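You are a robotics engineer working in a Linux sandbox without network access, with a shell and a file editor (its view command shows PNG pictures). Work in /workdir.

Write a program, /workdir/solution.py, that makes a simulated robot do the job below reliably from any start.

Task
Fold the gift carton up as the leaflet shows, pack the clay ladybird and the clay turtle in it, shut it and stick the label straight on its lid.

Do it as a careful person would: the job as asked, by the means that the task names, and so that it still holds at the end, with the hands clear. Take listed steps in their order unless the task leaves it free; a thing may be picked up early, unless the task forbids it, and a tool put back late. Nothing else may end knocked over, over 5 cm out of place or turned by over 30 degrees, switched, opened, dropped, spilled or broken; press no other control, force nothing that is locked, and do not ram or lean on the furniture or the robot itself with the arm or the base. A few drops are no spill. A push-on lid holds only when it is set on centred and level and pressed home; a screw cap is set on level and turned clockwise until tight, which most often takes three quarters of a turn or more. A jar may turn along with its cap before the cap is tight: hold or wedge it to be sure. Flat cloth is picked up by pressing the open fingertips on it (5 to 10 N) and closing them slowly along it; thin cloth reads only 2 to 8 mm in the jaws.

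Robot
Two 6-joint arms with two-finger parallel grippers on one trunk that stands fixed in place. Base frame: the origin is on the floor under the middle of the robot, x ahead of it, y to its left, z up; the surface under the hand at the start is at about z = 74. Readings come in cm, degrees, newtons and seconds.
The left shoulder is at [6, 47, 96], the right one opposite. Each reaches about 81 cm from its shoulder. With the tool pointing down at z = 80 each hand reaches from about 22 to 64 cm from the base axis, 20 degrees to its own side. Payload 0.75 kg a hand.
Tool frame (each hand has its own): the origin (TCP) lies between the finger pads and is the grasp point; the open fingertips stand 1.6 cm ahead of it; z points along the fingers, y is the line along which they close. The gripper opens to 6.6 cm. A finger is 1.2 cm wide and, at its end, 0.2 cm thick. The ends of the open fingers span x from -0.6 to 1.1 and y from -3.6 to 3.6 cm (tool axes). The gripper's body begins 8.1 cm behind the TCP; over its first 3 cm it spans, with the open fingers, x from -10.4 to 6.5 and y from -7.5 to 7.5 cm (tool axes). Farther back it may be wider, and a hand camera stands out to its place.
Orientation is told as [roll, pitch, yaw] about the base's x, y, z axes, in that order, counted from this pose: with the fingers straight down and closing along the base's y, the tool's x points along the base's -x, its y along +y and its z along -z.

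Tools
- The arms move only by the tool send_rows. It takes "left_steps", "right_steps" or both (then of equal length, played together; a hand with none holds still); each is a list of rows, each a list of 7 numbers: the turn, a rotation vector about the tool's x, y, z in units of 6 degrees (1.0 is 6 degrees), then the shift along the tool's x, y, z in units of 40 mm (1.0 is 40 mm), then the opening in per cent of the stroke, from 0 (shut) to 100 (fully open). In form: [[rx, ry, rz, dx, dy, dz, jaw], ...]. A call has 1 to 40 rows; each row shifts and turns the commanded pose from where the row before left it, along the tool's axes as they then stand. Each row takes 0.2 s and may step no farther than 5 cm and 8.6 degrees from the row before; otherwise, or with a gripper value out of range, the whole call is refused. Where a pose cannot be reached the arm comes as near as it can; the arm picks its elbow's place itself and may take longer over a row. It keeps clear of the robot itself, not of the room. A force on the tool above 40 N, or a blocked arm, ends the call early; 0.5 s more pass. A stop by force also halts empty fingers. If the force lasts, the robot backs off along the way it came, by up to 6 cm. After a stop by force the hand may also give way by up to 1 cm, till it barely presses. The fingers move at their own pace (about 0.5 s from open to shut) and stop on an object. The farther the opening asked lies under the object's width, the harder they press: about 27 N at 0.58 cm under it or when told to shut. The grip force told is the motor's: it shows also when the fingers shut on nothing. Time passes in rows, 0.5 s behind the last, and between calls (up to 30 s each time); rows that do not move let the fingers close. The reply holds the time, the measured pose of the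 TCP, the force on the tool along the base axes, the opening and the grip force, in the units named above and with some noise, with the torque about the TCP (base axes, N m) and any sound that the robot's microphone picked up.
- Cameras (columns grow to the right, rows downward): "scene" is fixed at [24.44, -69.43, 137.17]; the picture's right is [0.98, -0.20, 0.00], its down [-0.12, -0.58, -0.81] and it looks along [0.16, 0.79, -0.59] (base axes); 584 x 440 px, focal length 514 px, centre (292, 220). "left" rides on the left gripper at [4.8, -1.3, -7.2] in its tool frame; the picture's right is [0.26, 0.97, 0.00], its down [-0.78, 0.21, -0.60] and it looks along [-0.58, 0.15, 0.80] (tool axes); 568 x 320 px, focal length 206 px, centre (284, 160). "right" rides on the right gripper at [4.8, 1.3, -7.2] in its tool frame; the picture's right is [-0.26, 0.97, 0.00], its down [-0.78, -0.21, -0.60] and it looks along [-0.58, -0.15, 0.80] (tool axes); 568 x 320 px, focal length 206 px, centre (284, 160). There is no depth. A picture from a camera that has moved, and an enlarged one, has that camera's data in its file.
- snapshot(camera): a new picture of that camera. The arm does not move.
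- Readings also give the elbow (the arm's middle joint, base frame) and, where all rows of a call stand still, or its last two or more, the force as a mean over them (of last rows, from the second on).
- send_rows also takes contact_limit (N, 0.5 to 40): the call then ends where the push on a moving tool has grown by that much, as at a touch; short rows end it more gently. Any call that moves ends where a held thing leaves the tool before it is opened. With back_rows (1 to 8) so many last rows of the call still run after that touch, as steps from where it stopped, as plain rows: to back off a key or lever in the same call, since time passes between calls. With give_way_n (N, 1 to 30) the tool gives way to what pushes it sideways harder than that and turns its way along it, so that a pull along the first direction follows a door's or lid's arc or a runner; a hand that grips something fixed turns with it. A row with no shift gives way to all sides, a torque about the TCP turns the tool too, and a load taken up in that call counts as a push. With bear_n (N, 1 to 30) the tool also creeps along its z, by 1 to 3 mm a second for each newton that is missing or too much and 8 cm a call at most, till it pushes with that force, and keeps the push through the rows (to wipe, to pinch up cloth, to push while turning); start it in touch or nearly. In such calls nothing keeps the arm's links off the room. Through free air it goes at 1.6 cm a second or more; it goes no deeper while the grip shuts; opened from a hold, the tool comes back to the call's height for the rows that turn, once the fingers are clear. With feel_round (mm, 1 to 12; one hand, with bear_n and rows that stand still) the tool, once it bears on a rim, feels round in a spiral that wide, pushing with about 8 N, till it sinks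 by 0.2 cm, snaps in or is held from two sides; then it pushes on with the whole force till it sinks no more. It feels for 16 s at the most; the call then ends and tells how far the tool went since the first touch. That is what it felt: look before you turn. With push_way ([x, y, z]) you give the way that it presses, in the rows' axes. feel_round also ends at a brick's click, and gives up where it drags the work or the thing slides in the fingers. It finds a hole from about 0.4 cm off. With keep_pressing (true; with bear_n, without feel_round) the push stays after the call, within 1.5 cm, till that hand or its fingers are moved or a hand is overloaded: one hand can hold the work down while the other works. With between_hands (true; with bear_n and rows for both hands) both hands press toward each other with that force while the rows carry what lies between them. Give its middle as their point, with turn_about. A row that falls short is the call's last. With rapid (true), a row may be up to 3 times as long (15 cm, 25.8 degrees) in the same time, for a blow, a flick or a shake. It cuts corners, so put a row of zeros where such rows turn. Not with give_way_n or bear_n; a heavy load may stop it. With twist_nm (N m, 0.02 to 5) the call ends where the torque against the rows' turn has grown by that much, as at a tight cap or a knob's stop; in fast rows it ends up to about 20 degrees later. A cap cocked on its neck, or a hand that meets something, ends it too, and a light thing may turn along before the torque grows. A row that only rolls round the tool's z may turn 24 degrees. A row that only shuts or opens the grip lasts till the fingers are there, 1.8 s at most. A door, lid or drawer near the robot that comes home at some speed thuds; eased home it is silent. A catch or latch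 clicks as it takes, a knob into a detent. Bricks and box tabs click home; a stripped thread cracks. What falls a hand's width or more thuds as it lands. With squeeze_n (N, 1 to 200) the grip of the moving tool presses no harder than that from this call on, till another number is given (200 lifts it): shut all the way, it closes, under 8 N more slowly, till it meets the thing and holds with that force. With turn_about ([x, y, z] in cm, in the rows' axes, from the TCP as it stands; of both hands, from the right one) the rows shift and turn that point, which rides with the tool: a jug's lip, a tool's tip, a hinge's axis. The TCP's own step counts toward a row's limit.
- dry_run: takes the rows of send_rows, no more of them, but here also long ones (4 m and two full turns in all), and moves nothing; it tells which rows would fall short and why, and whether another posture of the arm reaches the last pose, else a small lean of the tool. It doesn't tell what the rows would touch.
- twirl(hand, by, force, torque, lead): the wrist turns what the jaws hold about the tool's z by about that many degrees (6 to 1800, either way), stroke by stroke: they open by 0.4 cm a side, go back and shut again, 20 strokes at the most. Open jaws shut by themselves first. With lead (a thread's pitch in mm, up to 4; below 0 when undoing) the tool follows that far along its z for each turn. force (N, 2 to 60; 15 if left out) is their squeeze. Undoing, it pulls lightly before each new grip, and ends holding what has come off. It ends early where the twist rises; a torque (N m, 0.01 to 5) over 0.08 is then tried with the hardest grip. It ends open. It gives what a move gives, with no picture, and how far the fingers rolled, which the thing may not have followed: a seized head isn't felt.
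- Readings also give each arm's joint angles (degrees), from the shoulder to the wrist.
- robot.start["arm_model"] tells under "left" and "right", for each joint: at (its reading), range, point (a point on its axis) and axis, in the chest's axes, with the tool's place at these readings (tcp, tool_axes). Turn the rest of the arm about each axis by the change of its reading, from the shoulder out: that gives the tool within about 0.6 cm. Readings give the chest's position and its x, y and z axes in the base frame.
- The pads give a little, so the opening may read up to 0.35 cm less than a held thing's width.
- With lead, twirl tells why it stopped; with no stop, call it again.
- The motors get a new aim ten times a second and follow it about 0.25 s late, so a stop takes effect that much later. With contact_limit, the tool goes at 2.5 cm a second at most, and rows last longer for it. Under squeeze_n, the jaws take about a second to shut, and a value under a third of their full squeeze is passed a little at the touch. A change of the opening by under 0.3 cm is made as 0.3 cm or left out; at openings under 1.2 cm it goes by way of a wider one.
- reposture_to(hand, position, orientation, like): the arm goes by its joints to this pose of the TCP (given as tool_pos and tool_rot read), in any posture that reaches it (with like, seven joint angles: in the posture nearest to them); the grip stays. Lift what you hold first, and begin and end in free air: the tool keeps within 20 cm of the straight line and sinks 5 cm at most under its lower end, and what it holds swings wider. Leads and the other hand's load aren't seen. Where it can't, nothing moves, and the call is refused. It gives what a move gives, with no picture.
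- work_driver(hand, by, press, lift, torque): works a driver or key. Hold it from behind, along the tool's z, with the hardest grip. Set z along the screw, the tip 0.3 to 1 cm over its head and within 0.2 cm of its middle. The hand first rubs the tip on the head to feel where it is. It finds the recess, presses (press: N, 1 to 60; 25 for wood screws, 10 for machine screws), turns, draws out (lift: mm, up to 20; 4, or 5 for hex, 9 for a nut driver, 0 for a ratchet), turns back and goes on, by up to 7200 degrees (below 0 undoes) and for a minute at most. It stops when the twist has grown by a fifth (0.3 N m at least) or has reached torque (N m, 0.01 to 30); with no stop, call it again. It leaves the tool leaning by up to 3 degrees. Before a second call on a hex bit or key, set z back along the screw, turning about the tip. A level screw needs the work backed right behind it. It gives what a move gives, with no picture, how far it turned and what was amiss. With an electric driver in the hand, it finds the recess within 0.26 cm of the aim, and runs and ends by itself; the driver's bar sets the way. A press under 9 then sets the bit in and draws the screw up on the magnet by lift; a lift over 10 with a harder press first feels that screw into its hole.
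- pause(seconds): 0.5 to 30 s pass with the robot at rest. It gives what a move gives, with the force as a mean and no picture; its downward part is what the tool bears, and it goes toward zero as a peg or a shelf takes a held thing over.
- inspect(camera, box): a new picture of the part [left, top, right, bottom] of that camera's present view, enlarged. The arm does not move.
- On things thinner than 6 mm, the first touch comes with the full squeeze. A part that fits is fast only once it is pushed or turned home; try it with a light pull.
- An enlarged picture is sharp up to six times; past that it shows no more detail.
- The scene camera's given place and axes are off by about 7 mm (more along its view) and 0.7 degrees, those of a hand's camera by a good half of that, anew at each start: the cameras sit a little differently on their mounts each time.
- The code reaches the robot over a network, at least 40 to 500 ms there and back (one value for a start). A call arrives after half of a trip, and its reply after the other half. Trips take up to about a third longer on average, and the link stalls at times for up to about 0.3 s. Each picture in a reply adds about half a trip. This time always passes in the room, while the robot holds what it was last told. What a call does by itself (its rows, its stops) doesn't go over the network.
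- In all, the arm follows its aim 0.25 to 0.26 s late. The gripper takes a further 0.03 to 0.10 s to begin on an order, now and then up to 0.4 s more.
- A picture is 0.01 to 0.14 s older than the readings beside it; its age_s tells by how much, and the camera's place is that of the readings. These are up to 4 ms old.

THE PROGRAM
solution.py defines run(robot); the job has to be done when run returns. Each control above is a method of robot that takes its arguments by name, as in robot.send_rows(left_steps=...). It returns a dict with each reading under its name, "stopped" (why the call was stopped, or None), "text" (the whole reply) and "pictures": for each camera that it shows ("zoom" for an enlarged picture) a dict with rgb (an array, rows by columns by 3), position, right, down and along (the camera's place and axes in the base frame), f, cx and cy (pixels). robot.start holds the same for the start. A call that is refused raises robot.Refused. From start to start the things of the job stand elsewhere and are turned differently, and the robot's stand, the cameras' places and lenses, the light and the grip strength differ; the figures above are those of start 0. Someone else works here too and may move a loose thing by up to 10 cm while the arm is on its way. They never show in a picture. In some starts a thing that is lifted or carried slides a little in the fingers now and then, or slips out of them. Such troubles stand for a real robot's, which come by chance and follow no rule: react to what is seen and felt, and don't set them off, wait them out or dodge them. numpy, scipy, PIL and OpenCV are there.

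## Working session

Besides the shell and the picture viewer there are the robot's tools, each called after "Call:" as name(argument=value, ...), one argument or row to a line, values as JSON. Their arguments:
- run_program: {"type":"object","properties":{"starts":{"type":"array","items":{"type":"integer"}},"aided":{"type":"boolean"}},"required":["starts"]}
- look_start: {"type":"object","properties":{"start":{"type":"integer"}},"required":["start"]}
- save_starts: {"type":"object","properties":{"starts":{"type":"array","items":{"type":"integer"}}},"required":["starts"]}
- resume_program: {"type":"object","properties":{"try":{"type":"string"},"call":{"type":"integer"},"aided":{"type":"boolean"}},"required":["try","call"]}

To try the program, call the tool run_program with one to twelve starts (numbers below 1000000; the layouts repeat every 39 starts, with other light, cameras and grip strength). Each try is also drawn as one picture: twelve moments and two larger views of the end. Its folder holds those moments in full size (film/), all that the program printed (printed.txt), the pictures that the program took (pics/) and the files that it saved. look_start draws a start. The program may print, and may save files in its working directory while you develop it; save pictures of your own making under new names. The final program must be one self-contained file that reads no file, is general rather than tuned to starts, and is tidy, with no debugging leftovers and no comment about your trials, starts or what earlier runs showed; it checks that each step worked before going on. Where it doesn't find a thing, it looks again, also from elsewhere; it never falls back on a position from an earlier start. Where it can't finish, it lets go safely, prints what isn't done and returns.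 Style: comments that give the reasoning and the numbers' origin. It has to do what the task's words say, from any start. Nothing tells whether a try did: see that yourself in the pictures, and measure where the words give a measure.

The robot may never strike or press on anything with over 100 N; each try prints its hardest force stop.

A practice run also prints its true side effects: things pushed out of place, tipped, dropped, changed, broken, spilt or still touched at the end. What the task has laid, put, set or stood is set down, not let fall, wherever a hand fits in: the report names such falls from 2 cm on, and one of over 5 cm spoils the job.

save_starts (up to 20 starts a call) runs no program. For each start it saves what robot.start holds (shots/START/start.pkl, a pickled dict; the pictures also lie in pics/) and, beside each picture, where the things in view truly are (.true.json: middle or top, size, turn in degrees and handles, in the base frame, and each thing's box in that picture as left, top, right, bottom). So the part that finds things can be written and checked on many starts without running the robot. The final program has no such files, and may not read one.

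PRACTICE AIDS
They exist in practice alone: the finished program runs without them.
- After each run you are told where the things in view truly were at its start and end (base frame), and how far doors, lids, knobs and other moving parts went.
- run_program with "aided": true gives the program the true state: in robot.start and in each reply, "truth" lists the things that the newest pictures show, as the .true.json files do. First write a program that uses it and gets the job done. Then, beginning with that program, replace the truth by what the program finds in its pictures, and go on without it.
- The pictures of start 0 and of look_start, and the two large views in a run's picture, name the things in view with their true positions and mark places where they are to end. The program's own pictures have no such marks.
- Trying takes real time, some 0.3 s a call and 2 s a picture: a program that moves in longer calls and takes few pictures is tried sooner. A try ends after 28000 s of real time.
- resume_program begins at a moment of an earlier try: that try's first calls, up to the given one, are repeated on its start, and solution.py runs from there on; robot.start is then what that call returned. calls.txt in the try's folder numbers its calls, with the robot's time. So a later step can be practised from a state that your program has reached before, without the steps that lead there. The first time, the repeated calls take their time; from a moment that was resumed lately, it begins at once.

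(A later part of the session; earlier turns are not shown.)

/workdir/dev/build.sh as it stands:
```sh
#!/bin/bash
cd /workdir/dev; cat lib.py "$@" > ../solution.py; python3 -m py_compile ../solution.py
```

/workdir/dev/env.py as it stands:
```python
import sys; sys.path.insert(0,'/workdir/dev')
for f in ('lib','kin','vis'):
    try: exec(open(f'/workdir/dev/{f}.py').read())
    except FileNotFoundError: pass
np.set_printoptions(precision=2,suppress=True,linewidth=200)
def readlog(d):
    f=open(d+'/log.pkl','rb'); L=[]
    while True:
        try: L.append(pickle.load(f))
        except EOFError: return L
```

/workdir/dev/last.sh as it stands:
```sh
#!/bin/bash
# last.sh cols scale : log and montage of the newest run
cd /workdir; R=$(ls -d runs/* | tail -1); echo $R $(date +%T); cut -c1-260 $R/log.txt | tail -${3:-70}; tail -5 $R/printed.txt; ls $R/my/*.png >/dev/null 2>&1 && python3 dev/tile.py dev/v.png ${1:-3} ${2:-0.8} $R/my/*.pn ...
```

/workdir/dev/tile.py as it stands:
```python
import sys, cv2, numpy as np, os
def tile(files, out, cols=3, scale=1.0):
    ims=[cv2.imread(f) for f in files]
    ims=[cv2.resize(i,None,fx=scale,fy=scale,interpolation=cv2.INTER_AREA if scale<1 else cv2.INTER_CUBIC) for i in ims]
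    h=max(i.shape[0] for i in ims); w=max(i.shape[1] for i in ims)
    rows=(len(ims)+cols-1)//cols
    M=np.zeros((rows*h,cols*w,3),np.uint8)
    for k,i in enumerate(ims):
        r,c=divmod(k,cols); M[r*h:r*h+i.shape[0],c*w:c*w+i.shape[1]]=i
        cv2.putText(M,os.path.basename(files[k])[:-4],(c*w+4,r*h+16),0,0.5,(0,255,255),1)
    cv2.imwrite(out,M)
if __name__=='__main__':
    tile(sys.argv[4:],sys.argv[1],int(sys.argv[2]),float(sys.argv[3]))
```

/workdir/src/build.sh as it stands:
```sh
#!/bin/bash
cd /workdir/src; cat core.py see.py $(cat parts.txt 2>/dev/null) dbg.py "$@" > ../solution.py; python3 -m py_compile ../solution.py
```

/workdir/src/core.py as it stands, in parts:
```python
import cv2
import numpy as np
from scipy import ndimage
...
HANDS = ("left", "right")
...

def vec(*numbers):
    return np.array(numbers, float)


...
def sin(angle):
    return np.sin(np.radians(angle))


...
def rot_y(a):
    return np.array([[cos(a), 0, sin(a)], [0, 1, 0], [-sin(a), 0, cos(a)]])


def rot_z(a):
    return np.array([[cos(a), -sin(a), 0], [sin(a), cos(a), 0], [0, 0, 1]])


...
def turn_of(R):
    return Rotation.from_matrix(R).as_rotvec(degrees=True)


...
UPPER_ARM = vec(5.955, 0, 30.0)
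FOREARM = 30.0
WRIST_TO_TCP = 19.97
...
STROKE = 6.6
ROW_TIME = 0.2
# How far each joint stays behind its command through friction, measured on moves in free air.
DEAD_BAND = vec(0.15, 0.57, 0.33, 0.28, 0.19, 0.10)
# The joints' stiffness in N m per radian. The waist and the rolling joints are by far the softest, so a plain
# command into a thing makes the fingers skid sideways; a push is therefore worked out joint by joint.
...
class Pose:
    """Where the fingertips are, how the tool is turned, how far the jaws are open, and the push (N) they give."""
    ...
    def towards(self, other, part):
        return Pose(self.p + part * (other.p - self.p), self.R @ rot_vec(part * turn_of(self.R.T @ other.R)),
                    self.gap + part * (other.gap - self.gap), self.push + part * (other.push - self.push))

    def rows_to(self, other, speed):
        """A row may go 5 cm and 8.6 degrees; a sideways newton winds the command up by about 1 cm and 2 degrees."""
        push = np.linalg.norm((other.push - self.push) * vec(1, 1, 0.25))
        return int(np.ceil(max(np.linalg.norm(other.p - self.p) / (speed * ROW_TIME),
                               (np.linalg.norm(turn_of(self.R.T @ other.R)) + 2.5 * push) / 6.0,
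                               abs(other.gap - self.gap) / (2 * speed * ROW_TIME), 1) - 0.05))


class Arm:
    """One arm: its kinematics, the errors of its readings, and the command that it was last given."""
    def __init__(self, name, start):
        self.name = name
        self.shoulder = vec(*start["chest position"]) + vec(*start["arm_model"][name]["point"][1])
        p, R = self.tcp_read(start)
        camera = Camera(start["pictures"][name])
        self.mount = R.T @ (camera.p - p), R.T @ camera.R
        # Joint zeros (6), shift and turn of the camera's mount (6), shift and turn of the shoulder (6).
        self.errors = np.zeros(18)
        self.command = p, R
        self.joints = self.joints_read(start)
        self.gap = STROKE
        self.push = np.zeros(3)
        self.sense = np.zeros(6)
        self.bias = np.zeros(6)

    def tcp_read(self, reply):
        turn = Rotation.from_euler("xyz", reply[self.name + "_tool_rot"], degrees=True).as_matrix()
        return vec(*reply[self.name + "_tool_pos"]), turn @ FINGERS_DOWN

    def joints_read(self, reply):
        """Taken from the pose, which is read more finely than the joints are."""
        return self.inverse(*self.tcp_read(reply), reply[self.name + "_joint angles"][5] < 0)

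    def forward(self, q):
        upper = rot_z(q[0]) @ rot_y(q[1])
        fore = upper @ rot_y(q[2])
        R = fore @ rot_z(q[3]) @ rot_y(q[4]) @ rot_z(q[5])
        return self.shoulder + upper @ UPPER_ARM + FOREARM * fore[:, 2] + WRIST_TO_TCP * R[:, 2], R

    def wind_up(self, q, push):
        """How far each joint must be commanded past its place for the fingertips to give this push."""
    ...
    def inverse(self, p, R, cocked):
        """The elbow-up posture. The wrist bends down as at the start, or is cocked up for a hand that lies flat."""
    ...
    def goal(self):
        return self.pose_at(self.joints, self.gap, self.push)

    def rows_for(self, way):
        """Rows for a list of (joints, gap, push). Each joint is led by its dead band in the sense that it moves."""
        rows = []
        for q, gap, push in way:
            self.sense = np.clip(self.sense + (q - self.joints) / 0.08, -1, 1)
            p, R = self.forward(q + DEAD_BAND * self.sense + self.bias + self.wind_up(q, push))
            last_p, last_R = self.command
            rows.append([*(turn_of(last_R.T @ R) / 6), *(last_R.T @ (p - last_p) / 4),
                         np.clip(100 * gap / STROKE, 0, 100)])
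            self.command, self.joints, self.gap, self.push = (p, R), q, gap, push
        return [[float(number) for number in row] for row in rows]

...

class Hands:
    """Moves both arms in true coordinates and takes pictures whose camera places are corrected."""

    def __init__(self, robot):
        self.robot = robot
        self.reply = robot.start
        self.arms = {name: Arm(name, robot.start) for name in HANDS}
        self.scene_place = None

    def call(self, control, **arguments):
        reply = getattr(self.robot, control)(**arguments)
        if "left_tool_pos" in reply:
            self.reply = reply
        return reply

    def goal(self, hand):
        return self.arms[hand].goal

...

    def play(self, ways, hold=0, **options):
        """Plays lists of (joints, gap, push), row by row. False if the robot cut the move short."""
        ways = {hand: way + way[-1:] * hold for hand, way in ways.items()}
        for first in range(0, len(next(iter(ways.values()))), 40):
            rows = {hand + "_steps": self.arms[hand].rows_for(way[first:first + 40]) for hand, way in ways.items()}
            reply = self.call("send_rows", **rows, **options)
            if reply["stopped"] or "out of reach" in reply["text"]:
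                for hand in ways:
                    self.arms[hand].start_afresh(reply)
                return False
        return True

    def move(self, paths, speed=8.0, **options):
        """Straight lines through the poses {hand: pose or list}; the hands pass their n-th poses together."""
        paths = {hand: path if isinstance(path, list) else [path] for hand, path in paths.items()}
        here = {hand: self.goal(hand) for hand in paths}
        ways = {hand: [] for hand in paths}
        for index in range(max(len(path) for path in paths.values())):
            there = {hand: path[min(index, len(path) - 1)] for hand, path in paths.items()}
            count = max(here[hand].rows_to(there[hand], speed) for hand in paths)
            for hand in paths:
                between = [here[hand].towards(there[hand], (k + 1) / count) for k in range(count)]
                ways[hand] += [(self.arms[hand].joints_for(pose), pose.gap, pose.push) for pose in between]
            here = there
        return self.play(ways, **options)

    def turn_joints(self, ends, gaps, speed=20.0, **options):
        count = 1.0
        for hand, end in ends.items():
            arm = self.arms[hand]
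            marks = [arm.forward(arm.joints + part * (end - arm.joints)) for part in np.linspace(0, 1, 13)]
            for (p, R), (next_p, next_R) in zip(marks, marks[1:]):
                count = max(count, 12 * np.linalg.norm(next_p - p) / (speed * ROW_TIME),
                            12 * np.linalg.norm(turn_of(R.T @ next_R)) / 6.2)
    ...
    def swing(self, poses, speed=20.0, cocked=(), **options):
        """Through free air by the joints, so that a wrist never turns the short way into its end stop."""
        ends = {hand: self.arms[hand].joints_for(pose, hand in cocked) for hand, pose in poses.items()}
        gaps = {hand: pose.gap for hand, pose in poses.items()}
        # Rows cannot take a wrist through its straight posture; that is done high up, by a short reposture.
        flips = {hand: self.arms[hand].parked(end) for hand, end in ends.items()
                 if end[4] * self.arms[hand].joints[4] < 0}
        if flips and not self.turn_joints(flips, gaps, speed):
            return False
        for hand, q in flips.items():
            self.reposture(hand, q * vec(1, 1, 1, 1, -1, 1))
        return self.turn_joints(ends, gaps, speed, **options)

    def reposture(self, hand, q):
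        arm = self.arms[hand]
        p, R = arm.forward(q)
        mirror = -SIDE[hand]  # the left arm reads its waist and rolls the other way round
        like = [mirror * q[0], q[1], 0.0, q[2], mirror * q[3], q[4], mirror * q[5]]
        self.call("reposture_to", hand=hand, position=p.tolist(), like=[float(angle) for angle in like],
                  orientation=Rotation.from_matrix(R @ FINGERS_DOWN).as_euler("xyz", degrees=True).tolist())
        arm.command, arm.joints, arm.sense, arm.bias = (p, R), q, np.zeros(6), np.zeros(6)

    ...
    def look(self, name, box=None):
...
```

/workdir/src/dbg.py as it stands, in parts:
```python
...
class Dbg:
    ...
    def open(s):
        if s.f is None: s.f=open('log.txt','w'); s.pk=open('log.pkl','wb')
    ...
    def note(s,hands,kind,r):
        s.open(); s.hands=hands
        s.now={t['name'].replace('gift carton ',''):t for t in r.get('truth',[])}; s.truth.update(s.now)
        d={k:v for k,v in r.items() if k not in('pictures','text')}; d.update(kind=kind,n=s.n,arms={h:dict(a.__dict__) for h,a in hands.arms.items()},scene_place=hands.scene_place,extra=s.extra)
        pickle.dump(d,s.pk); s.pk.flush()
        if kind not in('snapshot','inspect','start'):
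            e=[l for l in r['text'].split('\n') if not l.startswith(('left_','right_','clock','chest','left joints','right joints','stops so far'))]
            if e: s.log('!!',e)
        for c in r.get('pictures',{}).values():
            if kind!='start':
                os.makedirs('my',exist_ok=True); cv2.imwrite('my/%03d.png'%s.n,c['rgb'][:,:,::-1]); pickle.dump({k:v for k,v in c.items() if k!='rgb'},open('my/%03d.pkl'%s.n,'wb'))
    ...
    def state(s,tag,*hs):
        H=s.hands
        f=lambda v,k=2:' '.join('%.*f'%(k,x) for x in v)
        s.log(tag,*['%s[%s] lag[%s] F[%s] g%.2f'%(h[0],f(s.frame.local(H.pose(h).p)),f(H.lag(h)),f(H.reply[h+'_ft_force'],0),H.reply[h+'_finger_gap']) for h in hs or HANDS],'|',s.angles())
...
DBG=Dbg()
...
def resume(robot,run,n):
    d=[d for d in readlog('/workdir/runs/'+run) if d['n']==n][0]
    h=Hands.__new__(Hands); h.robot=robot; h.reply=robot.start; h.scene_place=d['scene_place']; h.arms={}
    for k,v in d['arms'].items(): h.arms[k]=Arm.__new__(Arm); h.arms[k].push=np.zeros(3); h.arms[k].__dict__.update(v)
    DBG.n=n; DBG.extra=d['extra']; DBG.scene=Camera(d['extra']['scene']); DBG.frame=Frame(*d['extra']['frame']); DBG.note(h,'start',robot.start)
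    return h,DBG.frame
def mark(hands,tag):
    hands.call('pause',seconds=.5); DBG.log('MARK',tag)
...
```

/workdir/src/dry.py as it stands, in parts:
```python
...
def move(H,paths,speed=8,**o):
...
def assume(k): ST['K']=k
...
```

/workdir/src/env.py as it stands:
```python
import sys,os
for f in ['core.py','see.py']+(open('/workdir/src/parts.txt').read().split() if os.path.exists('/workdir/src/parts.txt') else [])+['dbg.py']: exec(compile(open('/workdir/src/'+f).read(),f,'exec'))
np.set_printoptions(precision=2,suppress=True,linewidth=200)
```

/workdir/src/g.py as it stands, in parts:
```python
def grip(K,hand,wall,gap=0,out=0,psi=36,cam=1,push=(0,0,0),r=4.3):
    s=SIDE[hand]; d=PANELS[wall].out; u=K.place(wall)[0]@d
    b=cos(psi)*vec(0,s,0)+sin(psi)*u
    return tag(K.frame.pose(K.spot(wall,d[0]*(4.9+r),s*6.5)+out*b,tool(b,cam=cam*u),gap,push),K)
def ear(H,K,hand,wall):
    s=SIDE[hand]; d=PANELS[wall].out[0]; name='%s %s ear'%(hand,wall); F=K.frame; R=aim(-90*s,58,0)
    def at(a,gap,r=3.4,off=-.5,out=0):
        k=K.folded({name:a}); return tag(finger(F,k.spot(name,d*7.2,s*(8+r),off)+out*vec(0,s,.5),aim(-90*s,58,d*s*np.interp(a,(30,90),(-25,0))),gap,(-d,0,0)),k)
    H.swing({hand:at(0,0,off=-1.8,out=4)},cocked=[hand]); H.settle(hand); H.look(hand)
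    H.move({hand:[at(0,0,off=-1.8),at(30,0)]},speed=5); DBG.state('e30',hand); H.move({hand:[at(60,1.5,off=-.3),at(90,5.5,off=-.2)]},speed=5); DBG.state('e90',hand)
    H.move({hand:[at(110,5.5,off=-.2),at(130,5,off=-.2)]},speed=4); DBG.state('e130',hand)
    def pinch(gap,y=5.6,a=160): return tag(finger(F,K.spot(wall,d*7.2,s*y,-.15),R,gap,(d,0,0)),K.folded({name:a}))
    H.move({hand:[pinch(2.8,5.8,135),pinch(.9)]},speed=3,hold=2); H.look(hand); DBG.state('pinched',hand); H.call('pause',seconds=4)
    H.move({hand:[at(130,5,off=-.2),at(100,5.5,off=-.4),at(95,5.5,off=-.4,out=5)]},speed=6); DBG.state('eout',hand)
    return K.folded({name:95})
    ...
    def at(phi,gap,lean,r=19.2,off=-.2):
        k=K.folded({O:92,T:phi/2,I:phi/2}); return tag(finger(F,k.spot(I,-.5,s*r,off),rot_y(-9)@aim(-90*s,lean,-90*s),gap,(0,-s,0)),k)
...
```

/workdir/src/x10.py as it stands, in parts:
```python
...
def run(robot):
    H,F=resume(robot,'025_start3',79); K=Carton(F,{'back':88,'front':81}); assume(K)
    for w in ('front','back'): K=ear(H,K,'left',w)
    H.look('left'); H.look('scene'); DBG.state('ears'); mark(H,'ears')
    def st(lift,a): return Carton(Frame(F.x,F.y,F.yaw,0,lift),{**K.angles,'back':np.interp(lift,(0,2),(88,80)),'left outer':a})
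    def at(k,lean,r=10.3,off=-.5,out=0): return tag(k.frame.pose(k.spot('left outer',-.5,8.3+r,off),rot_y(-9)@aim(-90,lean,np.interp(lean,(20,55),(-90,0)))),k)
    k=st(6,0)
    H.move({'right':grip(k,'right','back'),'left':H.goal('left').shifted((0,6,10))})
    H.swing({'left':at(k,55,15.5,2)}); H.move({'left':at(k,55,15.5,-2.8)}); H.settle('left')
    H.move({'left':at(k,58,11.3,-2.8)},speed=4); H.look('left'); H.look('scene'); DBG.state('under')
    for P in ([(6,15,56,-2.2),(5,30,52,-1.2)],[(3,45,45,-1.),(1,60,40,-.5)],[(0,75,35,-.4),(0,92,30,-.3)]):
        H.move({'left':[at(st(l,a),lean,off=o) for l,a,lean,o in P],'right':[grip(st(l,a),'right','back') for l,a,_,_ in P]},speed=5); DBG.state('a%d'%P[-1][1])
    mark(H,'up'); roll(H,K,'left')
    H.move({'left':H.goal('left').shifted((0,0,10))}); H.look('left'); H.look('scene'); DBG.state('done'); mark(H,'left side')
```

```bash
cd /workdir/src; cat > ../dev/trk.py <<'E'
import sys; sys.path.insert(0,'/workdir/src')
from env import *
for run,h in [a.split(':') for a in sys.argv[1:]]:
    last=None
    for d in readlog('/workdir/runs/'+run):
        if d['kind']!='send_rows': continue
        a=Arm.__new__(Arm); a.__dict__.update(d['arms'][h])
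        if last is not None and np.allclose(last,a.command[0]): continue
        last=a.command[0]; q=a.joints_read(d); c=a.inverse(*a.command,q[4]<0)
        if np.any(getattr(a,'push',0)): continue
        print(d['n'],' '.join('%4.0f'%v for v in q),'|',' '.join('%5.2f%s'%(e,'+' if s>.9 else '-' if s<-.9 else '.') for e,s in zip(c-q,a.sense)),'| b%.1f %.1f'%tuple(a.bias[1:3]))
E
python3 ../dev/trk.py 028_start3:left
```

```text
80  -25   29  134   70  -52  -46 |  0.08+ -0.46+  0.21+ -0.16- -0.35- -0.42- | b-0.6 0.0
81  -25   29  134   71  -52  -47 | -0.03+ -1.82- -0.10- -0.43+  0.13+  0.30- | b-0.9 -0.1
82  -25   29  134   70  -52  -46 | -0.39- -1.83-  0.46+ -0.60-  0.17+  0.09+ | b-1.2 0.2
84  -30   35  124   70  -49  -51 |  0.34+ -0.49+ -0.62-  0.15+  0.08+ -0.22- | b-1.2 0.2
85  -34   35  122   66  -47  -28 | -0.65- -1.77-  0.12+ -0.30-  0.06+  0.24+ | b-1.2 0.2
86  -37   36  119   64  -45  -29 | -0.62- -0.18+ -0.73- -0.34- -0.13+  0.08- | b-1.2 0.2
87  -37   37  118   63  -45  -28 | -0.86- -1.46-  0.13+  0.04- -0.20+ -0.10+ | b-1.2 0.2
90  -27   28  128   73  -49  -29 |  0.31+ -1.75-  0.30+  0.34+ -0.50- -0.20- | b-1.2 0.2
91  -17   39  106   92  -54  -19 |  0.13+ -0.39+ -0.86-  0.35+ -0.60- -0.22+ | b-1.2 0.2
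92  -17   39  106   93  -54  -19 |  0.24+ -0.26+ -0.89-  0.27+ -0.78- -0.51- | b-1.0 -0.4
94  -23   42  108   83  -51  -14 | -0.66- -2.09-  0.14+  0.04-  0.25+ -0.13+ | b-1.0 -0.4
95  -27   43  102   84  -48  -44 | -0.14- -0.52+ -0.51- -0.21+ -0.01+  0.07- | b-1.0 -0.4
96  -29   45   99   84  -47  -47 | -0.15- -0.39+ -0.63- -0.36+ -0.21+  0.33- | b-1.0 -0.4
97  -29   45   98   84  -47  -47 | -0.13+ -0.47+ -0.32- -0.67+ -0.43-  0.39- | b-1.0 -0.4
100  -21   37  109   89  -52  -43 |  0.04+ -2.10-  0.31+  0.07+ -0.38-  0.20+ | b-1.0 -0.4
104  -12   20  113  103  -59  -58 |  0.16+ -1.70-  0.14+ -0.16+ -0.47-  0.23- | b-1.0 -0.4
105  -30  -10  115    8  -14   48 | -0.31- -1.43- -0.13+ -1.23-  0.14+  1.00+ | b-1.0 -0.4
107   -8   21  132  -89   52  154 |  0.23+ -0.20+  0.26+ -0.71-  0.60+  0.49+ | b0.0 0.0
108   -8   31  131  -96   52  165 |  0.20+ -0.31+ -0.47- -0.16-  0.13.  0.13+ | b0.0 0.0
109   -8   30  131  -95   52  166 |  0.22+ -1.45- -0.48-  0.11+  0.46+ -0.07+ | b-0.7 -0.1
110   -8   30  131  -96   52  165 |  0.26+ -1.36- -0.44-  0.06-  0.44+ -0.20- | b-0.8 -0.1
111   -8   30  131  -95   52  165 |  0.19+ -1.30- -0.36-  0.12+  0.28+ -0.05- | b-0.8 -0.1
112  -14   32  128 -102   53  166 | -0.71- -0.13+ -0.62- -0.29-  0.49+  0.08+ | b-0.8 -0.1
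115  -20   19  128  -92   44  153 | -0.52- -1.44- -0.90-  0.13+ -0.07- -0.26- | b-0.8 -0.1
116  -31   16  121  -72   31  156 | -0.27- -0.18+ -0.99-  0.75+ -0.23- -0.99- | b-0.8 -0.1
117  -42   20  108  -36   29  137 | -0.19- -0.22+ -0.94-  0.23+  0.21+ -0.38- | b-0.8 -0.1
119  -49   28   93   -7   43  131 | -0.15- -0.27+ -1.01-  0.30+  0.55+ -0.32- | b-0.8 -0.1
120  -51   34   87    2   50  123 | -0.21- -0.49+ -0.60-  0.33+  0.11+ -0.42- | b-0.8 -0.1
121  -52   38   86    6   52  119 | -0.18- -0.32+ -0.58-  0.25+  0.12+  0.02- | b-0.8 -0.1
123  -53   40   84    6   52  118 | -0.17- -0.36+ -0.71-  0.27+ -0.26- -0.19- | b-0.8 -0.1
124  -52   40   86    6   50  118 |  0.20+ -1.99- -0.23+  0.27+  0.16-  0.06+ | b-0.8 -0.1
125  -52   40   87    7   49  118 |  0.37+ -2.09- -0.08+ -0.24+ -0.01-  0.33+ | b-0.8 -0.1
126  -52   40   88    6   49  119 |  0.05+ -2.08- -0.06+  0.10+ -0.04- -0.23+ | b-0.8 -0.1
127  -52   39   88    7   49  119 |  0.16+ -1.96- -0.16+ -0.12+  0.04- -0.07+ | b-0.8 -0.1
128  -52   39   89    6   49  119 |  0.39+ -2.15-  0.29+ -0.01+ -0.32-  0.33+ | b-0.8 -0.1
129  -52   39   88    6   49  119 | -0.16- -0.39+ -0.91- -0.30.  0.49+  0.17- | b-0.8 -0.1
131  -52   30   83    5   63  121 | -0.14. -1.89- -0.86- -0.40-  0.23+  0.66+ | b-0.8 -0.1
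```

```bash
cd /workdir/src; cat > ../dev/trk2.py <<'E'
import sys,glob; sys.path.insert(0,'/workdir/src')
from env import *
for h in HANDS:
    D=[]
    for run in sys.argv[1:]:
        last=None
        for d in readlog('/workdir/runs/'+run):
            if d['kind']!='send_rows' or d['stopped']: continue
            a=Arm.__new__(Arm); a.__dict__.update(d['arms'][h])
            if last is not None and np.linalg.norm(last-a.command[0])<2: continue
            last=a.command[0]; q=a.joints_read(d); c=a.inverse(*a.command,q[4]<0)
            if np.any(getattr(a,'push',0)) or .1<d[h+'_finger_gap']<.5: continue
            up=rot_y(q[1]); xe=(up@UPPER_ARM)[0]; xf=30*sin(q[1]+q[2]); xt=(rot_z(-q[0])@a.forward(q)[1][:,2])[0]*20
            D.append([xe,xf,xt,*a.sense,*(c-q)])
    D=np.array(D)
    for j,x in ((1,D[:,0]+.7*D[:,1]+.2*D[:,2]),(2,D[:,1]+.3*D[:,2]),(0,None),(3,None),(4,None),(5,None)):
        m=abs(D[:,3+j])>.9; s=D[:,3+j]
        A=(np.c_[x,s,s*x] if x is not None else np.c_[s*0+1,s])[m]; y=D[m,9+j]
        w=least_squares(lambda w:A@w-y,np.zeros(A.shape[1]),loss='cauchy',f_scale=.2).x
        print(h,j,m.sum(),np.round(w,4).tolist(),'mad %.2f p90 %.2f'%(np.median(abs(A@w-y)),np.percentile(abs(A@w-y),90)),'' if x is None else (x.min().round(),x.max().round()))
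E
python3 ../dev/trk2.py 008_start3 023_start3 025_start3 027_start3 028_start3;echo; python3 ../dev/trk2.py 007_start22
```

```text
left 1 70 [-0.0298, -0.2371, 0.0308] mad 0.20 p90 1.13 (np.float64(16.0), np.float64(41.0))
left 2 69 [-0.0137, 0.3061, 0.0095] mad 0.16 p90 0.52 (np.float64(2.0), np.float64(35.0))
left 0 66 [-0.022, 0.1894] mad 0.12 p90 0.48 
left 3 70 [-0.0278, 0.2432] mad 0.18 p90 0.82 
left 4 68 [-0.1681, 0.2908] mad 0.13 p90 1.21 
left 5 69 [0.0231, 0.2745] mad 0.26 p90 0.72 
right 1 24 [0.0029, 0.3628, -0.0009] mad 0.77 p90 2.25 (np.float64(17.0), np.float64(45.0))
right 2 25 [-0.0047, 0.3054, 0.0036] mad 0.19 p90 11.90 (np.float64(15.0), np.float64(34.0))
right 0 23 [0.1066, 0.1794] mad 0.24 p90 3.42 
right 3 24 [0.1025, 0.2881] mad 0.39 p90 35.49 
right 4 24 [-0.0828, 0.2493] mad 0.18 p90 9.26 
right 5 25 [0.0015, 0.3583] mad 0.26 p90 70.62 
Traceback (most recent call last):
  File "/workdir/src/../dev/trk2.py", line 9, in <module>
    a=Arm.__new__(Arm); a.__dict__.update(d['arms'][h])
                                          ~^^^^^^^^
KeyError: 'arms'
```

```bash
cd /workdir/src; python3 - <<'E'
s=open('g.py').read()
s=s.replace("(30,90),(-25,0)","(30,90),(25,0)").replace("r=3.4,off=-.5","r=2.9,off=-.5").replace("at(0,0,off=-1.8","at(0,0,off=-2.3")
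open('g.py','w').write(s)
x=open('x10.py').read(); x=x[x.index('def run'):]
x=x.replace("'front':81}); assume(K)","'front':80}); assume(K); H.move({'right':grip(K,'right','back',push=(0,0,-14))}); DBG.state('down')").replace("(88,80)","(88,71)")
x=x.replace("    mark(H,'up');","    H.move({'right':grip(K,'right','back',push=(0,0,-10))}); H.look('left'); H.look('scene'); mark(H,'up');")
open('x10.py','w').write(s+x)
E
python3 dry.py x10.py 0,0 | sed 's/r.rail.right wing 0.4,*//;s/r.cam.right wing 0..,*//' | grep / | cut -c1-200|head -5; ./build.sh x10.py; sed -i 's#cut -c1-260 $R/log.txt#sed -E "s/ [a-z]+=-?1\\b//g" $R/log.txt | cut -c1-260#' ../dev/last.sh
```

```text
6 L13<29 l.f-/front -0.5, l.f-/left front ear -0.5,  
11 L11<29   l.rail/left wing 0.4
12 L13<29 l.rail/left wing 0.1,   l.d405/left wing 0.6
13 L14<29 l.rail/left wing 0.4,  
19 L38 l.f+/left inner -0.6,   l.f-/left inner -0.5
```

Call:
resume_program(
  try="025_start3",
  call=79,
  aided=true,
)

```text
start 3: the program ran to its end; ended at 286 s after 60 calls; force stops 1, the hardest at 40 N; side effects: gift back is still touched; gift right back ear is still touched; picture: runs/029_start3/film.png
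truly, at the start (base frame, cm): gift carton middle [33.5, 0.1, 74.7], turned -90.0 degrees; clay ladybird middle [50.1, 21.9, 75.5], turned -81.0 degrees; gift carton inside top [33.9, 0.1, 74.9], turned -90.0 degrees; clay turtle middle [49.0, 34.8, 75.5], turned -90.0 degrees; label middle [43.9, -32.0, 82.1], turned -90.0 degrees; gift carton right outer wall middle [33.4, -11.2, 74.7], turned to 0.0 degrees (shut 90.0, open 0.0); gift carton right wall top middle [33.4, -14.5, 74.7], turned to -0.0 degrees (shut 90.0, open 0.0); gift carton right inner wall middle [33.4, -17.7, 74.7], turned to -0.0 degrees (shut 90.0, open 0.0); gift carton right front ear middle [25.7, -10.0, 74.7], turned to -0.0 degrees (shut 90.0, open 0.0); gift carton right back ear middle [41.1, -10.1, 74.7], turned to 0.0 degrees (shut 90.0, open 0.0); gift carton front wall middle [25.7, 0.1, 74.7], turned to 0.0 degrees (shut 90.0, open 0.0); gift carton back wall middle [41.4, 0.0, 74.7], turned to -0.0 degrees (shut 90.0, open 0.0); blue craft board middle [41.0, 0.0, 74.3], turned -90.0 degrees; gift carton left inner wall middle [33.6, 17.8, 74.7], turned to -0.0 degrees (shut 90.0, open 0.0); gift carton right lid wing middle [49.0, -9.3, 74.7], turned to 0.0 degrees (shut 90.0, open 0.0); gift carton left wall top middle [33.5, 14.6, 74.7], turned to -0.0 degrees (shut 90.0, open 0.0)
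truly, at the end (base frame, cm): gift carton middle [42.6, -2.1, 75.5], turned -91.0 degrees; gift carton inside top [42.9, -2.1, 75.7], turned -91.0 degrees; clay turtle middle [49.0, 34.8, 75.5], turned -90.0 degrees; label middle [43.9, -32.7, 82.1], turned -90.0 degrees; gift carton right back ear middle [46.9, -12.3, 79.0], turned to 7.4 degrees (shut 90.0, open 0.0); gift carton right lid wing middle [47.1, -11.5, 86.8], turned to 1.4 degrees (shut 90.0, open 0.0); gift carton left inner wall middle [41.6, 10.7, 83.5], turned to -8.0 degrees (shut 90.0, open 0.0); gift carton right outer wall middle [42.4, -13.4, 75.5], turned to 0.6 degrees (shut 90.0, open 0.0); gift carton left lid wing middle [45.4, 5.5, 86.8], turned to 76.7 degrees (shut 90.0, open 0.0); gift carton back wall middle [47.4, -2.2, 79.1], turned to 82.3 degrees (shut 90.0, open 0.0); gift carton left wall top middle [42.0, 9.8, 80.5], turned to 28.6 degrees (shut 90.0, open 0.0); gift carton right wall top middle [42.3, -16.7, 75.6], turned to 1.2 degrees (shut 90.0, open 0.0); gift carton lid middle [47.3, -2.2, 86.8], turned to -0.7 degrees (shut 90.0, open 0.0); gift carton left front ear middle [38.7, 5.8, 78.2], turned to 92.8 degrees (shut 90.0, open 0.0); gift carton right front ear middle [36.4, -12.1, 77.3], turned to -1.2 degrees (shut 90.0, open 0.0); gift carton left outer wall middle [42.4, 8.0, 77.8], turned to 52.9 degrees (shut 90.0, open 0.0)
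truly, parts that move: gift carton right outer wall turns from 90 (shut) to 0 (open) degrees: 0 at the start, -6.8 to 2.9 on the way, 0.6 at the end; gift carton right wall top turns from 90 (shut) to 0 (open) degrees: -0 at the start, -0 to 6.2 on the way, 1.2 at the end; gift carton right inner wall turns from 90 (shut) to 0 (open) degrees: -0 at the start, -0 to 5.4 on the way, 1.3 at the end; gift carton right front ear turns from 90 (shut) to 0 (open) degrees: -0 at the start, -1.3 to -0 on the way, -1.2 at the end; gift carton right back ear turns from 90 (shut) to 0 (open) degrees: 0 at the start, 0 to 14.4 on the way, 7.4 at the end; gift carton front wall turns from 90 (shut) to 0 (open) degrees: 0 at the start, 0 to 88.7 on the way, 79.6 at the end; gift carton back wall turns from 90 (shut) to 0 (open) degrees: -0 at the start, -0 to 120.7 on the way, 82.3 at the end; gift carton left inner wall turns from 90 (shut) to 0 (open) degrees: -0 at the start, -19.5 to 9.9 on the way, -8 at the end
```

```bash
cd /workdir; dev/last.sh 4 0.6
```

```text
runs/029_start3 10:59:08
80 down l[-5.30 12.75 8.95] lag[-0.33 0.04 -0.27] F[5 -5 -7] g4.96 r[4.81 -7.13 4.32] lag[-0.24 -0.63 -0.13] F[-4 -1 27] g0.22 | bw=91 rbe=3 C-0.0,-0.1,0.2 y0 t0
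85 e30 l[-4.91 10.64 2.50] lag[-0.61 -0.13 -0.09] F[-7 3 5] g0.00 | bw=92 lfe=23 rbe=3 C-0.2,-0.2,0.2 y2 t0
86 e90 l[-5.30 8.39 2.61] lag[-0.11 0.19 -0.31] F[6 -2 -9] g5.51 | bw=91 lfe=83 rbe=3 row=2 C-0.2,-0.3,0.2 y2 t0
87 e130 l[-5.43 6.53 2.79] lag[0.05 0.25 -0.03] F[-4 5 5] g4.92 | bw=91 fw=76 lfe=112 rbe=4 row=2 C-0.3,-0.3,0.2 y3 t0
88 !! ['stopped in row 6 (left hand): the held thing left the tool; the commanded pose is now the measured one']
89 pinched l[-5.22 5.82 2.16] lag[0.11 -0.25 0.88] F[-0 1 1] g1.33 | bw=91 fw=89 lfe=162 rbe=5 C-0.2,-0.4,0.2 y3 t0
91 eout l[-5.27 12.90 6.04] lag[-0.10 -0.25 0.62] F[6 -4 -7] g5.44 | bw=91 lfe=93 rbe=5 C-0.2,-0.4,0.1 y3 t0
96 e30 l[4.25 10.87 2.07] lag[0.28 0.11 -0.41] F[9 -3 -9] g0.00 | bw=91 lbe=6 lfe=93 rbe=5 C-0.3,-0.4,0.2 y4 t0
97 e90 l[5.61 8.75 2.53] lag[0.77 0.56 -0.02] F[-5 7 5] g5.51 | bw=90 lbe=24 rbe=10 C-0.9,-0.8,0.1 y7 t0
98 e130 l[6.22 7.21 2.39] lag[1.07 0.93 -0.14] F[-5 8 5] g4.96 | bw=90 lbe=28 rbe=10 C-0.9,-0.9,0.1 y8 t0
100 pinched l[5.54 6.21 2.31] lag[0.86 0.62 -0.14] F[-8 7 4] g0.96 | bw=90 lbe=14 lfe=93 llw=2 rbe=9 C-0.5,-0.9,0.2 y6 t0
102 eout l[4.76 13.06 4.61] lag[-0.05 -0.09 -0.44] F[8 -4 -8] g5.51 | bw=91 lbe=10 rbe=7 C-0.7,-0.4,0.2 y5 t0
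104 ears l[4.76 13.06 4.61] lag[-0.05 -0.09 -0.44] F[8 -4 -8] g5.51 r[4.65 -7.02 4.34] lag[-0.39 -0.52 -0.10] F[0 1 1] g0.22 | bw=91 lbe=10 rbe=7 C-0.7,-0.4,0.1 y5 t0
105 MARK ears
116 under l[-0.56 19.63 3.48] lag[-0.06 0.03 0.13] F[-6 2 5] g0.00 r[7.35 -6.12 13.54] lag[1.05 0.39 3.32] F[-1 -0 -1] g0.18 | bw=71 fw=80 lfe=92 rbe=6 C1.7,1.7,10.2 y-3 t7
117 a30 l[-0.42 18.16 9.17] lag[0.08 0.34 -0.09] F[0 2 -7] g0.00 r[7.70 -6.10 13.40] lag[1.39 0.41 4.18] F[-5 -4 4] g0.22 | bw=71 lbe=10 lfe=92 liw=9 low=6 lwt=10 rbe=6 C1.9,1.7,10.1 y-2 t8
118 a60 l[-0.26 14.75 9.53] lag[0.23 0.87 -0.29] F[-7 9 1] g0.00 r[7.64 -6.49 9.02] lag[1.95 0.03 3.65] F[11 2 -6] g0.30 | bw=91 lbe=8 lfe=92 liw=10 low=3 lwt=58 rbe=12 rlw=2 C1.5,0.6,7.3 y4 t16
119 a92 l[0.45 11.04 9.39] lag[0.92 2.81 -1.07] F[-16 27 4] g0.00 r[9.67 -9.13 7.78] lag[4.65 -2.58 3.33] F[17 -4 -11] g0.59 | bw=104 lbe=7 lfe=92 liw=2 lwt=74 rbe=14 rlw=5 C3.8,-2.5,6.2 y11 t17
123 MARK up
124 phi45 l[0.06 7.09 9.12] lag[0.50 1.34 -0.38] F[-9 15 2] g1.81 | bw=82 lbe=-45 lfe=92 liw=-6 llw=74 low=84 lwt=12 lid=-3 rbe=12 rlw=7 row=3 rwt=4 C2.2,-1.8,2.7 y4 t11
125 phi90 l[0.38 8.15 6.12] lag[0.82 1.60 -0.14] F[-10 18 4] g6.40 | bw=82 lbe=-71 lfe=125 liw=-3 llw=128 low=95 lwt=17 rbe=12 rlw=2 row=2 C2.8,-2.9,1.0 y4 t9
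126 phi130 l[0.80 8.07 5.85] lag[1.30 0.66 2.29] F[-12 20 27] g6.25 | bw=80 lbe=-74 lfe=137 liw=-3 llw=137 low=97 lwt=21 rbe=12 rlw=2 C2.6,-3.1,0.9 y2 t6
128 !! ['stopped in row 5 (left hand): the force on the tool passed its limit at 40 N (the readings are from after the stop); the commanded pose is now the measured one']
128 pinch4.0 l[1.11 7.39 4.88] lag[0.21 -0.26 1.02] F[4 -4 4] g3.89 | bw=81 lbe=-71 lfe=120 liw=-2 llw=137 low=96 lwt=22 lid=-2 rbe=12 rlw=3 C2.7,-3.2,0.9 y2 t5
128 0.0
129 pinch2.5 l[0.62 7.34 3.39] lag[1.12 0.11 1.59] F[3 1 11] g2.41 | bw=82 lbe=-64 lfe=106 liw=-4 llw=131 low=94 lwt=22 lid=-2 rbe=12 rlw=2 C2.8,-3.2,0.9 y3 t6
129 0.1
130 pinch1.6 l[0.32 7.60 3.20] lag[0.82 -0.09 1.40] F[8 -7 2] g1.52 | bw=81 lbe=-52 lfe=93 llw=124 low=88 lwt=28 lid=-2 rbe=12 rlw=2 C2.8,-3.2,0.9 y3 t7
130 0.1
131 pinch1.1 l[0.25 7.85 3.09] lag[0.75 -0.09 1.29] F[8 -8 2] g1.07 | bw=81 lbe=-43 lfe=93 llw=118 low=84 lwt=32 lid=-2 rbe=12 rlw=2 C2.8,-3.2,0.9 y3 t7
131 0.0
132 pinch0.7 l[0.23 7.92 3.06] lag[0.73 -0.22 1.26] F[8 -8 2] g0.67 | bw=81 lbe=-41 lfe=93 liw=2 llw=114 low=81 lwt=34 lid=-2 rbe=12 C2.9,-3.1,0.9 y2 t7
132 0.1
133 pinch0.0 l[0.19 8.36 2.95] lag[0.69 -0.14 1.15] F[9 -7 1] g0.00 | bw=82 lbe=-40 lfe=93 llw=99 low=76 lwt=38 lid=-2 rbe=11 C3.2,-2.9,0.9 y0 t7
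133 18.7
135 opened l[0.24 8.16 3.28] lag[0.74 0.17 1.48] F[-8 14 10] g3.77 | bw=82 lbe=-76 lfe=115 liw=-20 llw=131 low=96 lwt=32 rbe=10 C3.3,-2.9,0.9 y1 t8
138 done l[-0.54 7.99 12.21] lag[-0.04 -0.01 0.41] F[1 -1 -6] g3.96 r[8.14 -9.74 5.79] lag[3.13 -3.20 1.35] F[1 0 -1] g0.18 | bw=82 lfe=93 liw=-8 llw=81 low=78 lwt=31 rbe=8 C3.6,-2.7,0.9 y-2 t8
139 MARK left side
```

```bash
cd /workdir/src
python3 - <<'E'
s=open('core.py').read()
s=s.replace("import cv2\n","import re\n\nimport cv2\n",1)
s=s.replace('''def vec(*numbers):''','''class Upset(Exception):
    """A move was stopped or a thing left the fingers; the step is worth another try after a fresh look."""


def vec(*numbers):''',1)
s=s.replace('''# How far each joint stays behind its command through friction, measured on moves in free air.
DEAD_BAND = vec(0.15, 0.57, 0.33, 0.28, 0.19, 0.10)
''','''# How far each joint stays behind its command through friction, as its readings show in free air; at shoulder
# and elbow it grows with each cm of the lever that the arm's weight has, and so does their sag.
DEAD_BAND = vec(0.22, 0.15, 0.30, 0.25, 0.27, 0.25)
DEAD_BAND_PER_CM = vec(0, 0.019, 0.009, 0, 0, 0)
SAG_PER_CM = vec(0, 0.030, 0.014, 0, 0, 0)
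''')
s=s.replace('''        self.bias = np.zeros(6)

    def tcp_read''','''        self.bias = np.zeros(6)
        self.sag = 1.0
        self.holding = False

    def tcp_read''')
a=s.index("    def rows_for(self, way):"); b=s.index("class Hands:")
s=s[:a]+'''    def levers(self, q):
        """About how far out from shoulder and elbow the weight that they carry hangs."""
        fore, hand = FOREARM * sin(q[1] + q[2]), WRIST_TO_TCP * (rot_z(-q[0]) @ self.forward(q)[1])[0, 2]
        return vec(0, (rot_y(q[1]) @ UPPER_ARM)[0] + 0.7 * fore + 0.2 * hand, fore + 0.3 * hand, 0, 0, 0)

    def command_for(self, q, gap, push):
        """Takes the next goal. Each joint is led by its dead band in the sense that it moves, and held up."""
        self.sense = np.clip(self.sense + (q - self.joints) / 0.08, -1, 1)
        self.joints, self.gap, self.push = q, gap, push
        levers = self.levers(q)
        lead = (DEAD_BAND + DEAD_BAND_PER_CM * abs(levers)) * self.sense - self.sag * SAG_PER_CM * levers
        return Pose(*self.forward(q + lead + self.bias + self.wind_up(q, push)), gap)

    def row_to(self, command):
        last, self.command = self.command, command
        row = [*(turn_of(last.R.T @ command.R) / 6), *(last.R.T @ (command.p - last.p) / 4),
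               np.clip(100 * command.gap / STROKE, 0, 100)]
        return [float(number) for number in row]

    def stay(self, reply):
        """Gives up the goal and takes the place where the arm is instead."""
        self.joints, self.sense, self.push = self.joints_read(reply), np.zeros(6), np.zeros(3)


'''+s[b:]
s=s.replace("        self.command = p, R\n","        self.command = Pose(p, R, STROKE)\n").replace("= (p, R), q, np.zeros(6), np.zeros(6)","= Pose(p, R, arm.gap), q, np.zeros(6), np.zeros(6)")
a=s.index("    def play(self"); b=s.index("    def move(self")
s=s[:a]+'''    def play(self, ways, hold=0, **options):
        """Plays lists of (joints, gap, push) for the hands together; a hand with no list keeps its goal."""
        count = max(len(way) for way in ways.values()) + hold
        ways = {hand: ways.get(hand, [(arm.joints, arm.gap, arm.push)]) for hand, arm in self.arms.items()}
        done, restarts = 0, 0
        while done < count:
            rows, marks = {hand: [] for hand in HANDS}, []
            while done < count and len(marks) < 34:
                commands = {hand: self.arms[hand].command_for(*way[min(done, len(way) - 1)])
                            for hand, way in ways.items()}
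                parts = max(self.arms[hand].command.least_rows_to(commands[hand]) for hand in HANDS)
                for left in range(parts, 0, -1):
                    marks.append(done)
                    for hand, arm in self.arms.items():
                        rows[hand].append(arm.row_to(arm.command.towards(commands[hand], 1 / left)))
                done += 1
            reply = self.call("send_rows", left_steps=rows["left"], right_steps=rows["right"], **options)
            stop = reply["stopped"] or ("out of reach" if "out of reach" in reply["text"] else "")
            if not stop:
                continue
            # After a stop the robot takes both hands' measured poses as their commands.
            for arm in self.arms.values():
                arm.command = Pose(*arm.tcp_read(reply), arm.gap)
            # Card that slides between the closing jaws, as it should in a pinch, is also told as lost.
            lost = re.search(r"row (\\d+) \\((left|right) hand\\): the held thing left", reply["text"])
            if lost and not self.arms[lost[2]].holding and restarts < 4:
                done, restarts = marks[min(int(lost[1]), len(marks)) - 1], restarts + 1
                continue
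            for arm in self.arms.values():
                arm.stay(reply)
            raise Upset(stop)

'''+s[b:]
s=s.replace('''    def rows_to(self, other, speed):
        """A row may go 5 cm and 8.6 degrees; a sideways newton winds the command up by about 1 cm and 2 degrees."""''','''    def least_rows_to(self, other):
        """A row may go 5 cm and 8.6 degrees."""
        return 1 + int(max(np.linalg.norm(other.p - self.p) / 4.8, np.linalg.norm(turn_of(self.R.T @ other.R)) / 8.4))

    def rows_to(self, other, speed):
        """Rows for an even pace; a sideways newton winds the command up by about 1 cm and 2 degrees."""''')
s=s.replace('''        if flips and not self.turn_joints(flips, gaps, speed):
            return False
''','''        if flips:
            self.turn_joints(flips, gaps, speed)
''').replace("return self.play(","self.play(").replace("return self.turn_joints(","self.turn_joints(")
open('core.py','w').write(s)
s=open('dbg.py').read()
s=s.replace("h.arms[k].push=np.zeros(3); h.arms[k].__dict__.update(v)","a=h.arms[k]; a.push=np.zeros(3); a.sag=1.; a.holding=False; a.__dict__.update(v); a.command=Pose(*a.command[:2],a.gap); a.bias=a.bias*('sag' in v)")
s=s.replace("{h:dict(a.__dict__) for","{h:dict(a.__dict__,command=(a.command.p,a.command.R)) for")
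open('dbg.py','w').write(s)
s=open('x10.py').read()
s=s.replace("{'back':88,'front':80}","{'back':80,'front':80}").replace("(88,71)","(82,71)")
open('x10.py','w').write(s)
E
python3 - <<'E'
import sys; sys.path.insert(0,'/workdir/src')
from env import *
for r in ('029','023'):
  for d in readlog('/workdir/runs/%s_start3'%r):
    if d.get('stopped'): print(d['n'],d['stopped'])
print([k for k in d])
E
./build.sh x10.py
```

```text
88 stopped in row 6 (left hand): the held thing left the tool; the commanded pose is now the measured one
128 stopped in row 5 (left hand): the force on the tool passed its limit at 40 N (the readings are from after the stop); the commanded pose is now the measured one
66 stopped in row 16 (right hand): the force on the tool passed its limit at 41 N (the readings are from after the stop); the commanded pose is now the measured one
['stopped', 'taken', 'truth', 'kind', 'n', 'arms', 'scene_place', 'extra']
```

Call:
resume_program(
  try="025_start3",
  call=79,
  aided=true,
)

```text
start 3: the program ran to its end; ended at 288 s after 61 calls; force stops 0; side effects: gift back is still touched; gift right back ear is still touched; picture: runs/030_start3/film.png
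truly, at the start (base frame, cm): gift carton middle [33.5, 0.1, 74.7], turned -90.0 degrees; clay ladybird middle [50.1, 21.9, 75.5], turned -81.0 degrees; gift carton inside top [33.9, 0.1, 74.9], turned -90.0 degrees; clay turtle middle [49.0, 34.8, 75.5], turned -90.0 degrees; label middle [43.9, -32.0, 82.1], turned -90.0 degrees; gift carton right outer wall middle [33.4, -11.2, 74.7], turned to 0.0 degrees (shut 90.0, open 0.0); gift carton right wall top middle [33.4, -14.5, 74.7], turned to -0.0 degrees (shut 90.0, open 0.0); gift carton right inner wall middle [33.4, -17.7, 74.7], turned to -0.0 degrees (shut 90.0, open 0.0); gift carton right front ear middle [25.7, -10.0, 74.7], turned to -0.0 degrees (shut 90.0, open 0.0); gift carton right back ear middle [41.1, -10.1, 74.7], turned to 0.0 degrees (shut 90.0, open 0.0); gift carton front wall middle [25.7, 0.1, 74.7], turned to 0.0 degrees (shut 90.0, open 0.0); gift carton back wall middle [41.4, 0.0, 74.7], turned to -0.0 degrees (shut 90.0, open 0.0); blue craft board middle [41.0, 0.0, 74.3], turned -90.0 degrees; gift carton left inner wall middle [33.6, 17.8, 74.7], turned to -0.0 degrees (shut 90.0, open 0.0); gift carton right lid wing middle [49.0, -9.3, 74.7], turned to 0.0 degrees (shut 90.0, open 0.0); gift carton left wall top middle [33.5, 14.6, 74.7], turned to -0.0 degrees (shut 90.0, open 0.0)
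truly, at the end (base frame, cm): gift carton middle [38.8, 0.5, 74.9], turned -87.0 degrees; gift carton inside top [39.2, 0.5, 75.1], turned -87.0 degrees; clay turtle middle [49.0, 34.8, 75.5], turned -90.0 degrees; label middle [43.9, -32.0, 82.1], turned -90.0 degrees; gift carton right back ear middle [44.5, -9.4, 77.5], turned to 5.7 degrees (shut 90.0, open 0.0); gift carton right lid wing middle [45.6, -8.7, 85.3], turned to 1.5 degrees (shut 90.0, open 0.0); gift carton left lid wing middle [44.4, 9.9, 85.7], turned to 2.6 degrees (shut 90.0, open 0.0); gift carton right outer wall middle [39.5, -10.8, 74.8], turned to 1.4 degrees (shut 90.0, open 0.0); gift carton back wall middle [44.1, 0.7, 77.9], turned to 82.5 degrees (shut 90.0, open 0.0); gift carton right wall top middle [39.7, -14.1, 74.8], turned to 1.3 degrees (shut 90.0, open 0.0); gift carton lid middle [45.1, 0.6, 85.5], turned to 0.3 degrees (shut 90.0, open 0.0); blue craft board middle [41.0, 0.0, 74.3], turned -90.0 degrees; gift carton left front ear middle [35.0, 8.4, 78.3], turned to 84.1 degrees (shut 90.0, open 0.0); gift carton right front ear middle [34.0, -10.0, 77.5], turned to -1.3 degrees (shut 90.0, open 0.0); gift carton right inner wall middle [39.9, -17.3, 74.9], turned to 1.3 degrees (shut 90.0, open 0.0); gift carton left back ear middle [42.9, 10.7, 78.0], turned to 14.0 degrees (shut 90.0, open 0.0)
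truly, parts that move: gift carton right outer wall turns from 90 (shut) to 0 (open) degrees: 0 at the start, -0.4 to 2.8 on the way, 1.4 at the end; gift carton right wall top turns from 90 (shut) to 0 (open) degrees: -0 at the start, -0 to 1.4 on the way, 1.3 at the end; gift carton right inner wall turns from 90 (shut) to 0 (open) degrees: -0 at the start, -0 to 1.3 on the way, 1.3 at the end; gift carton right front ear turns from 90 (shut) to 0 (open) degrees: -0 at the start, -1.3 to -0 on the way, -1.3 at the end; gift carton right back ear turns from 90 (shut) to 0 (open) degrees: 0 at the start, 0 to 13.4 on the way, 5.7 at the end; gift carton front wall turns from 90 (shut) to 0 (open) degrees: 0 at the start, 0 to 93.8 on the way, 79.3 at the end; gift carton back wall turns from 90 (shut) to 0 (open) degrees: -0 at the start, -0 to 87.6 on the way, 82.5 at the end; gift carton left inner wall turns from 90 (shut) to 0 (open) degrees: -0 at the start, -0.4 to 13.9 on the way, -0.4 at the end
```

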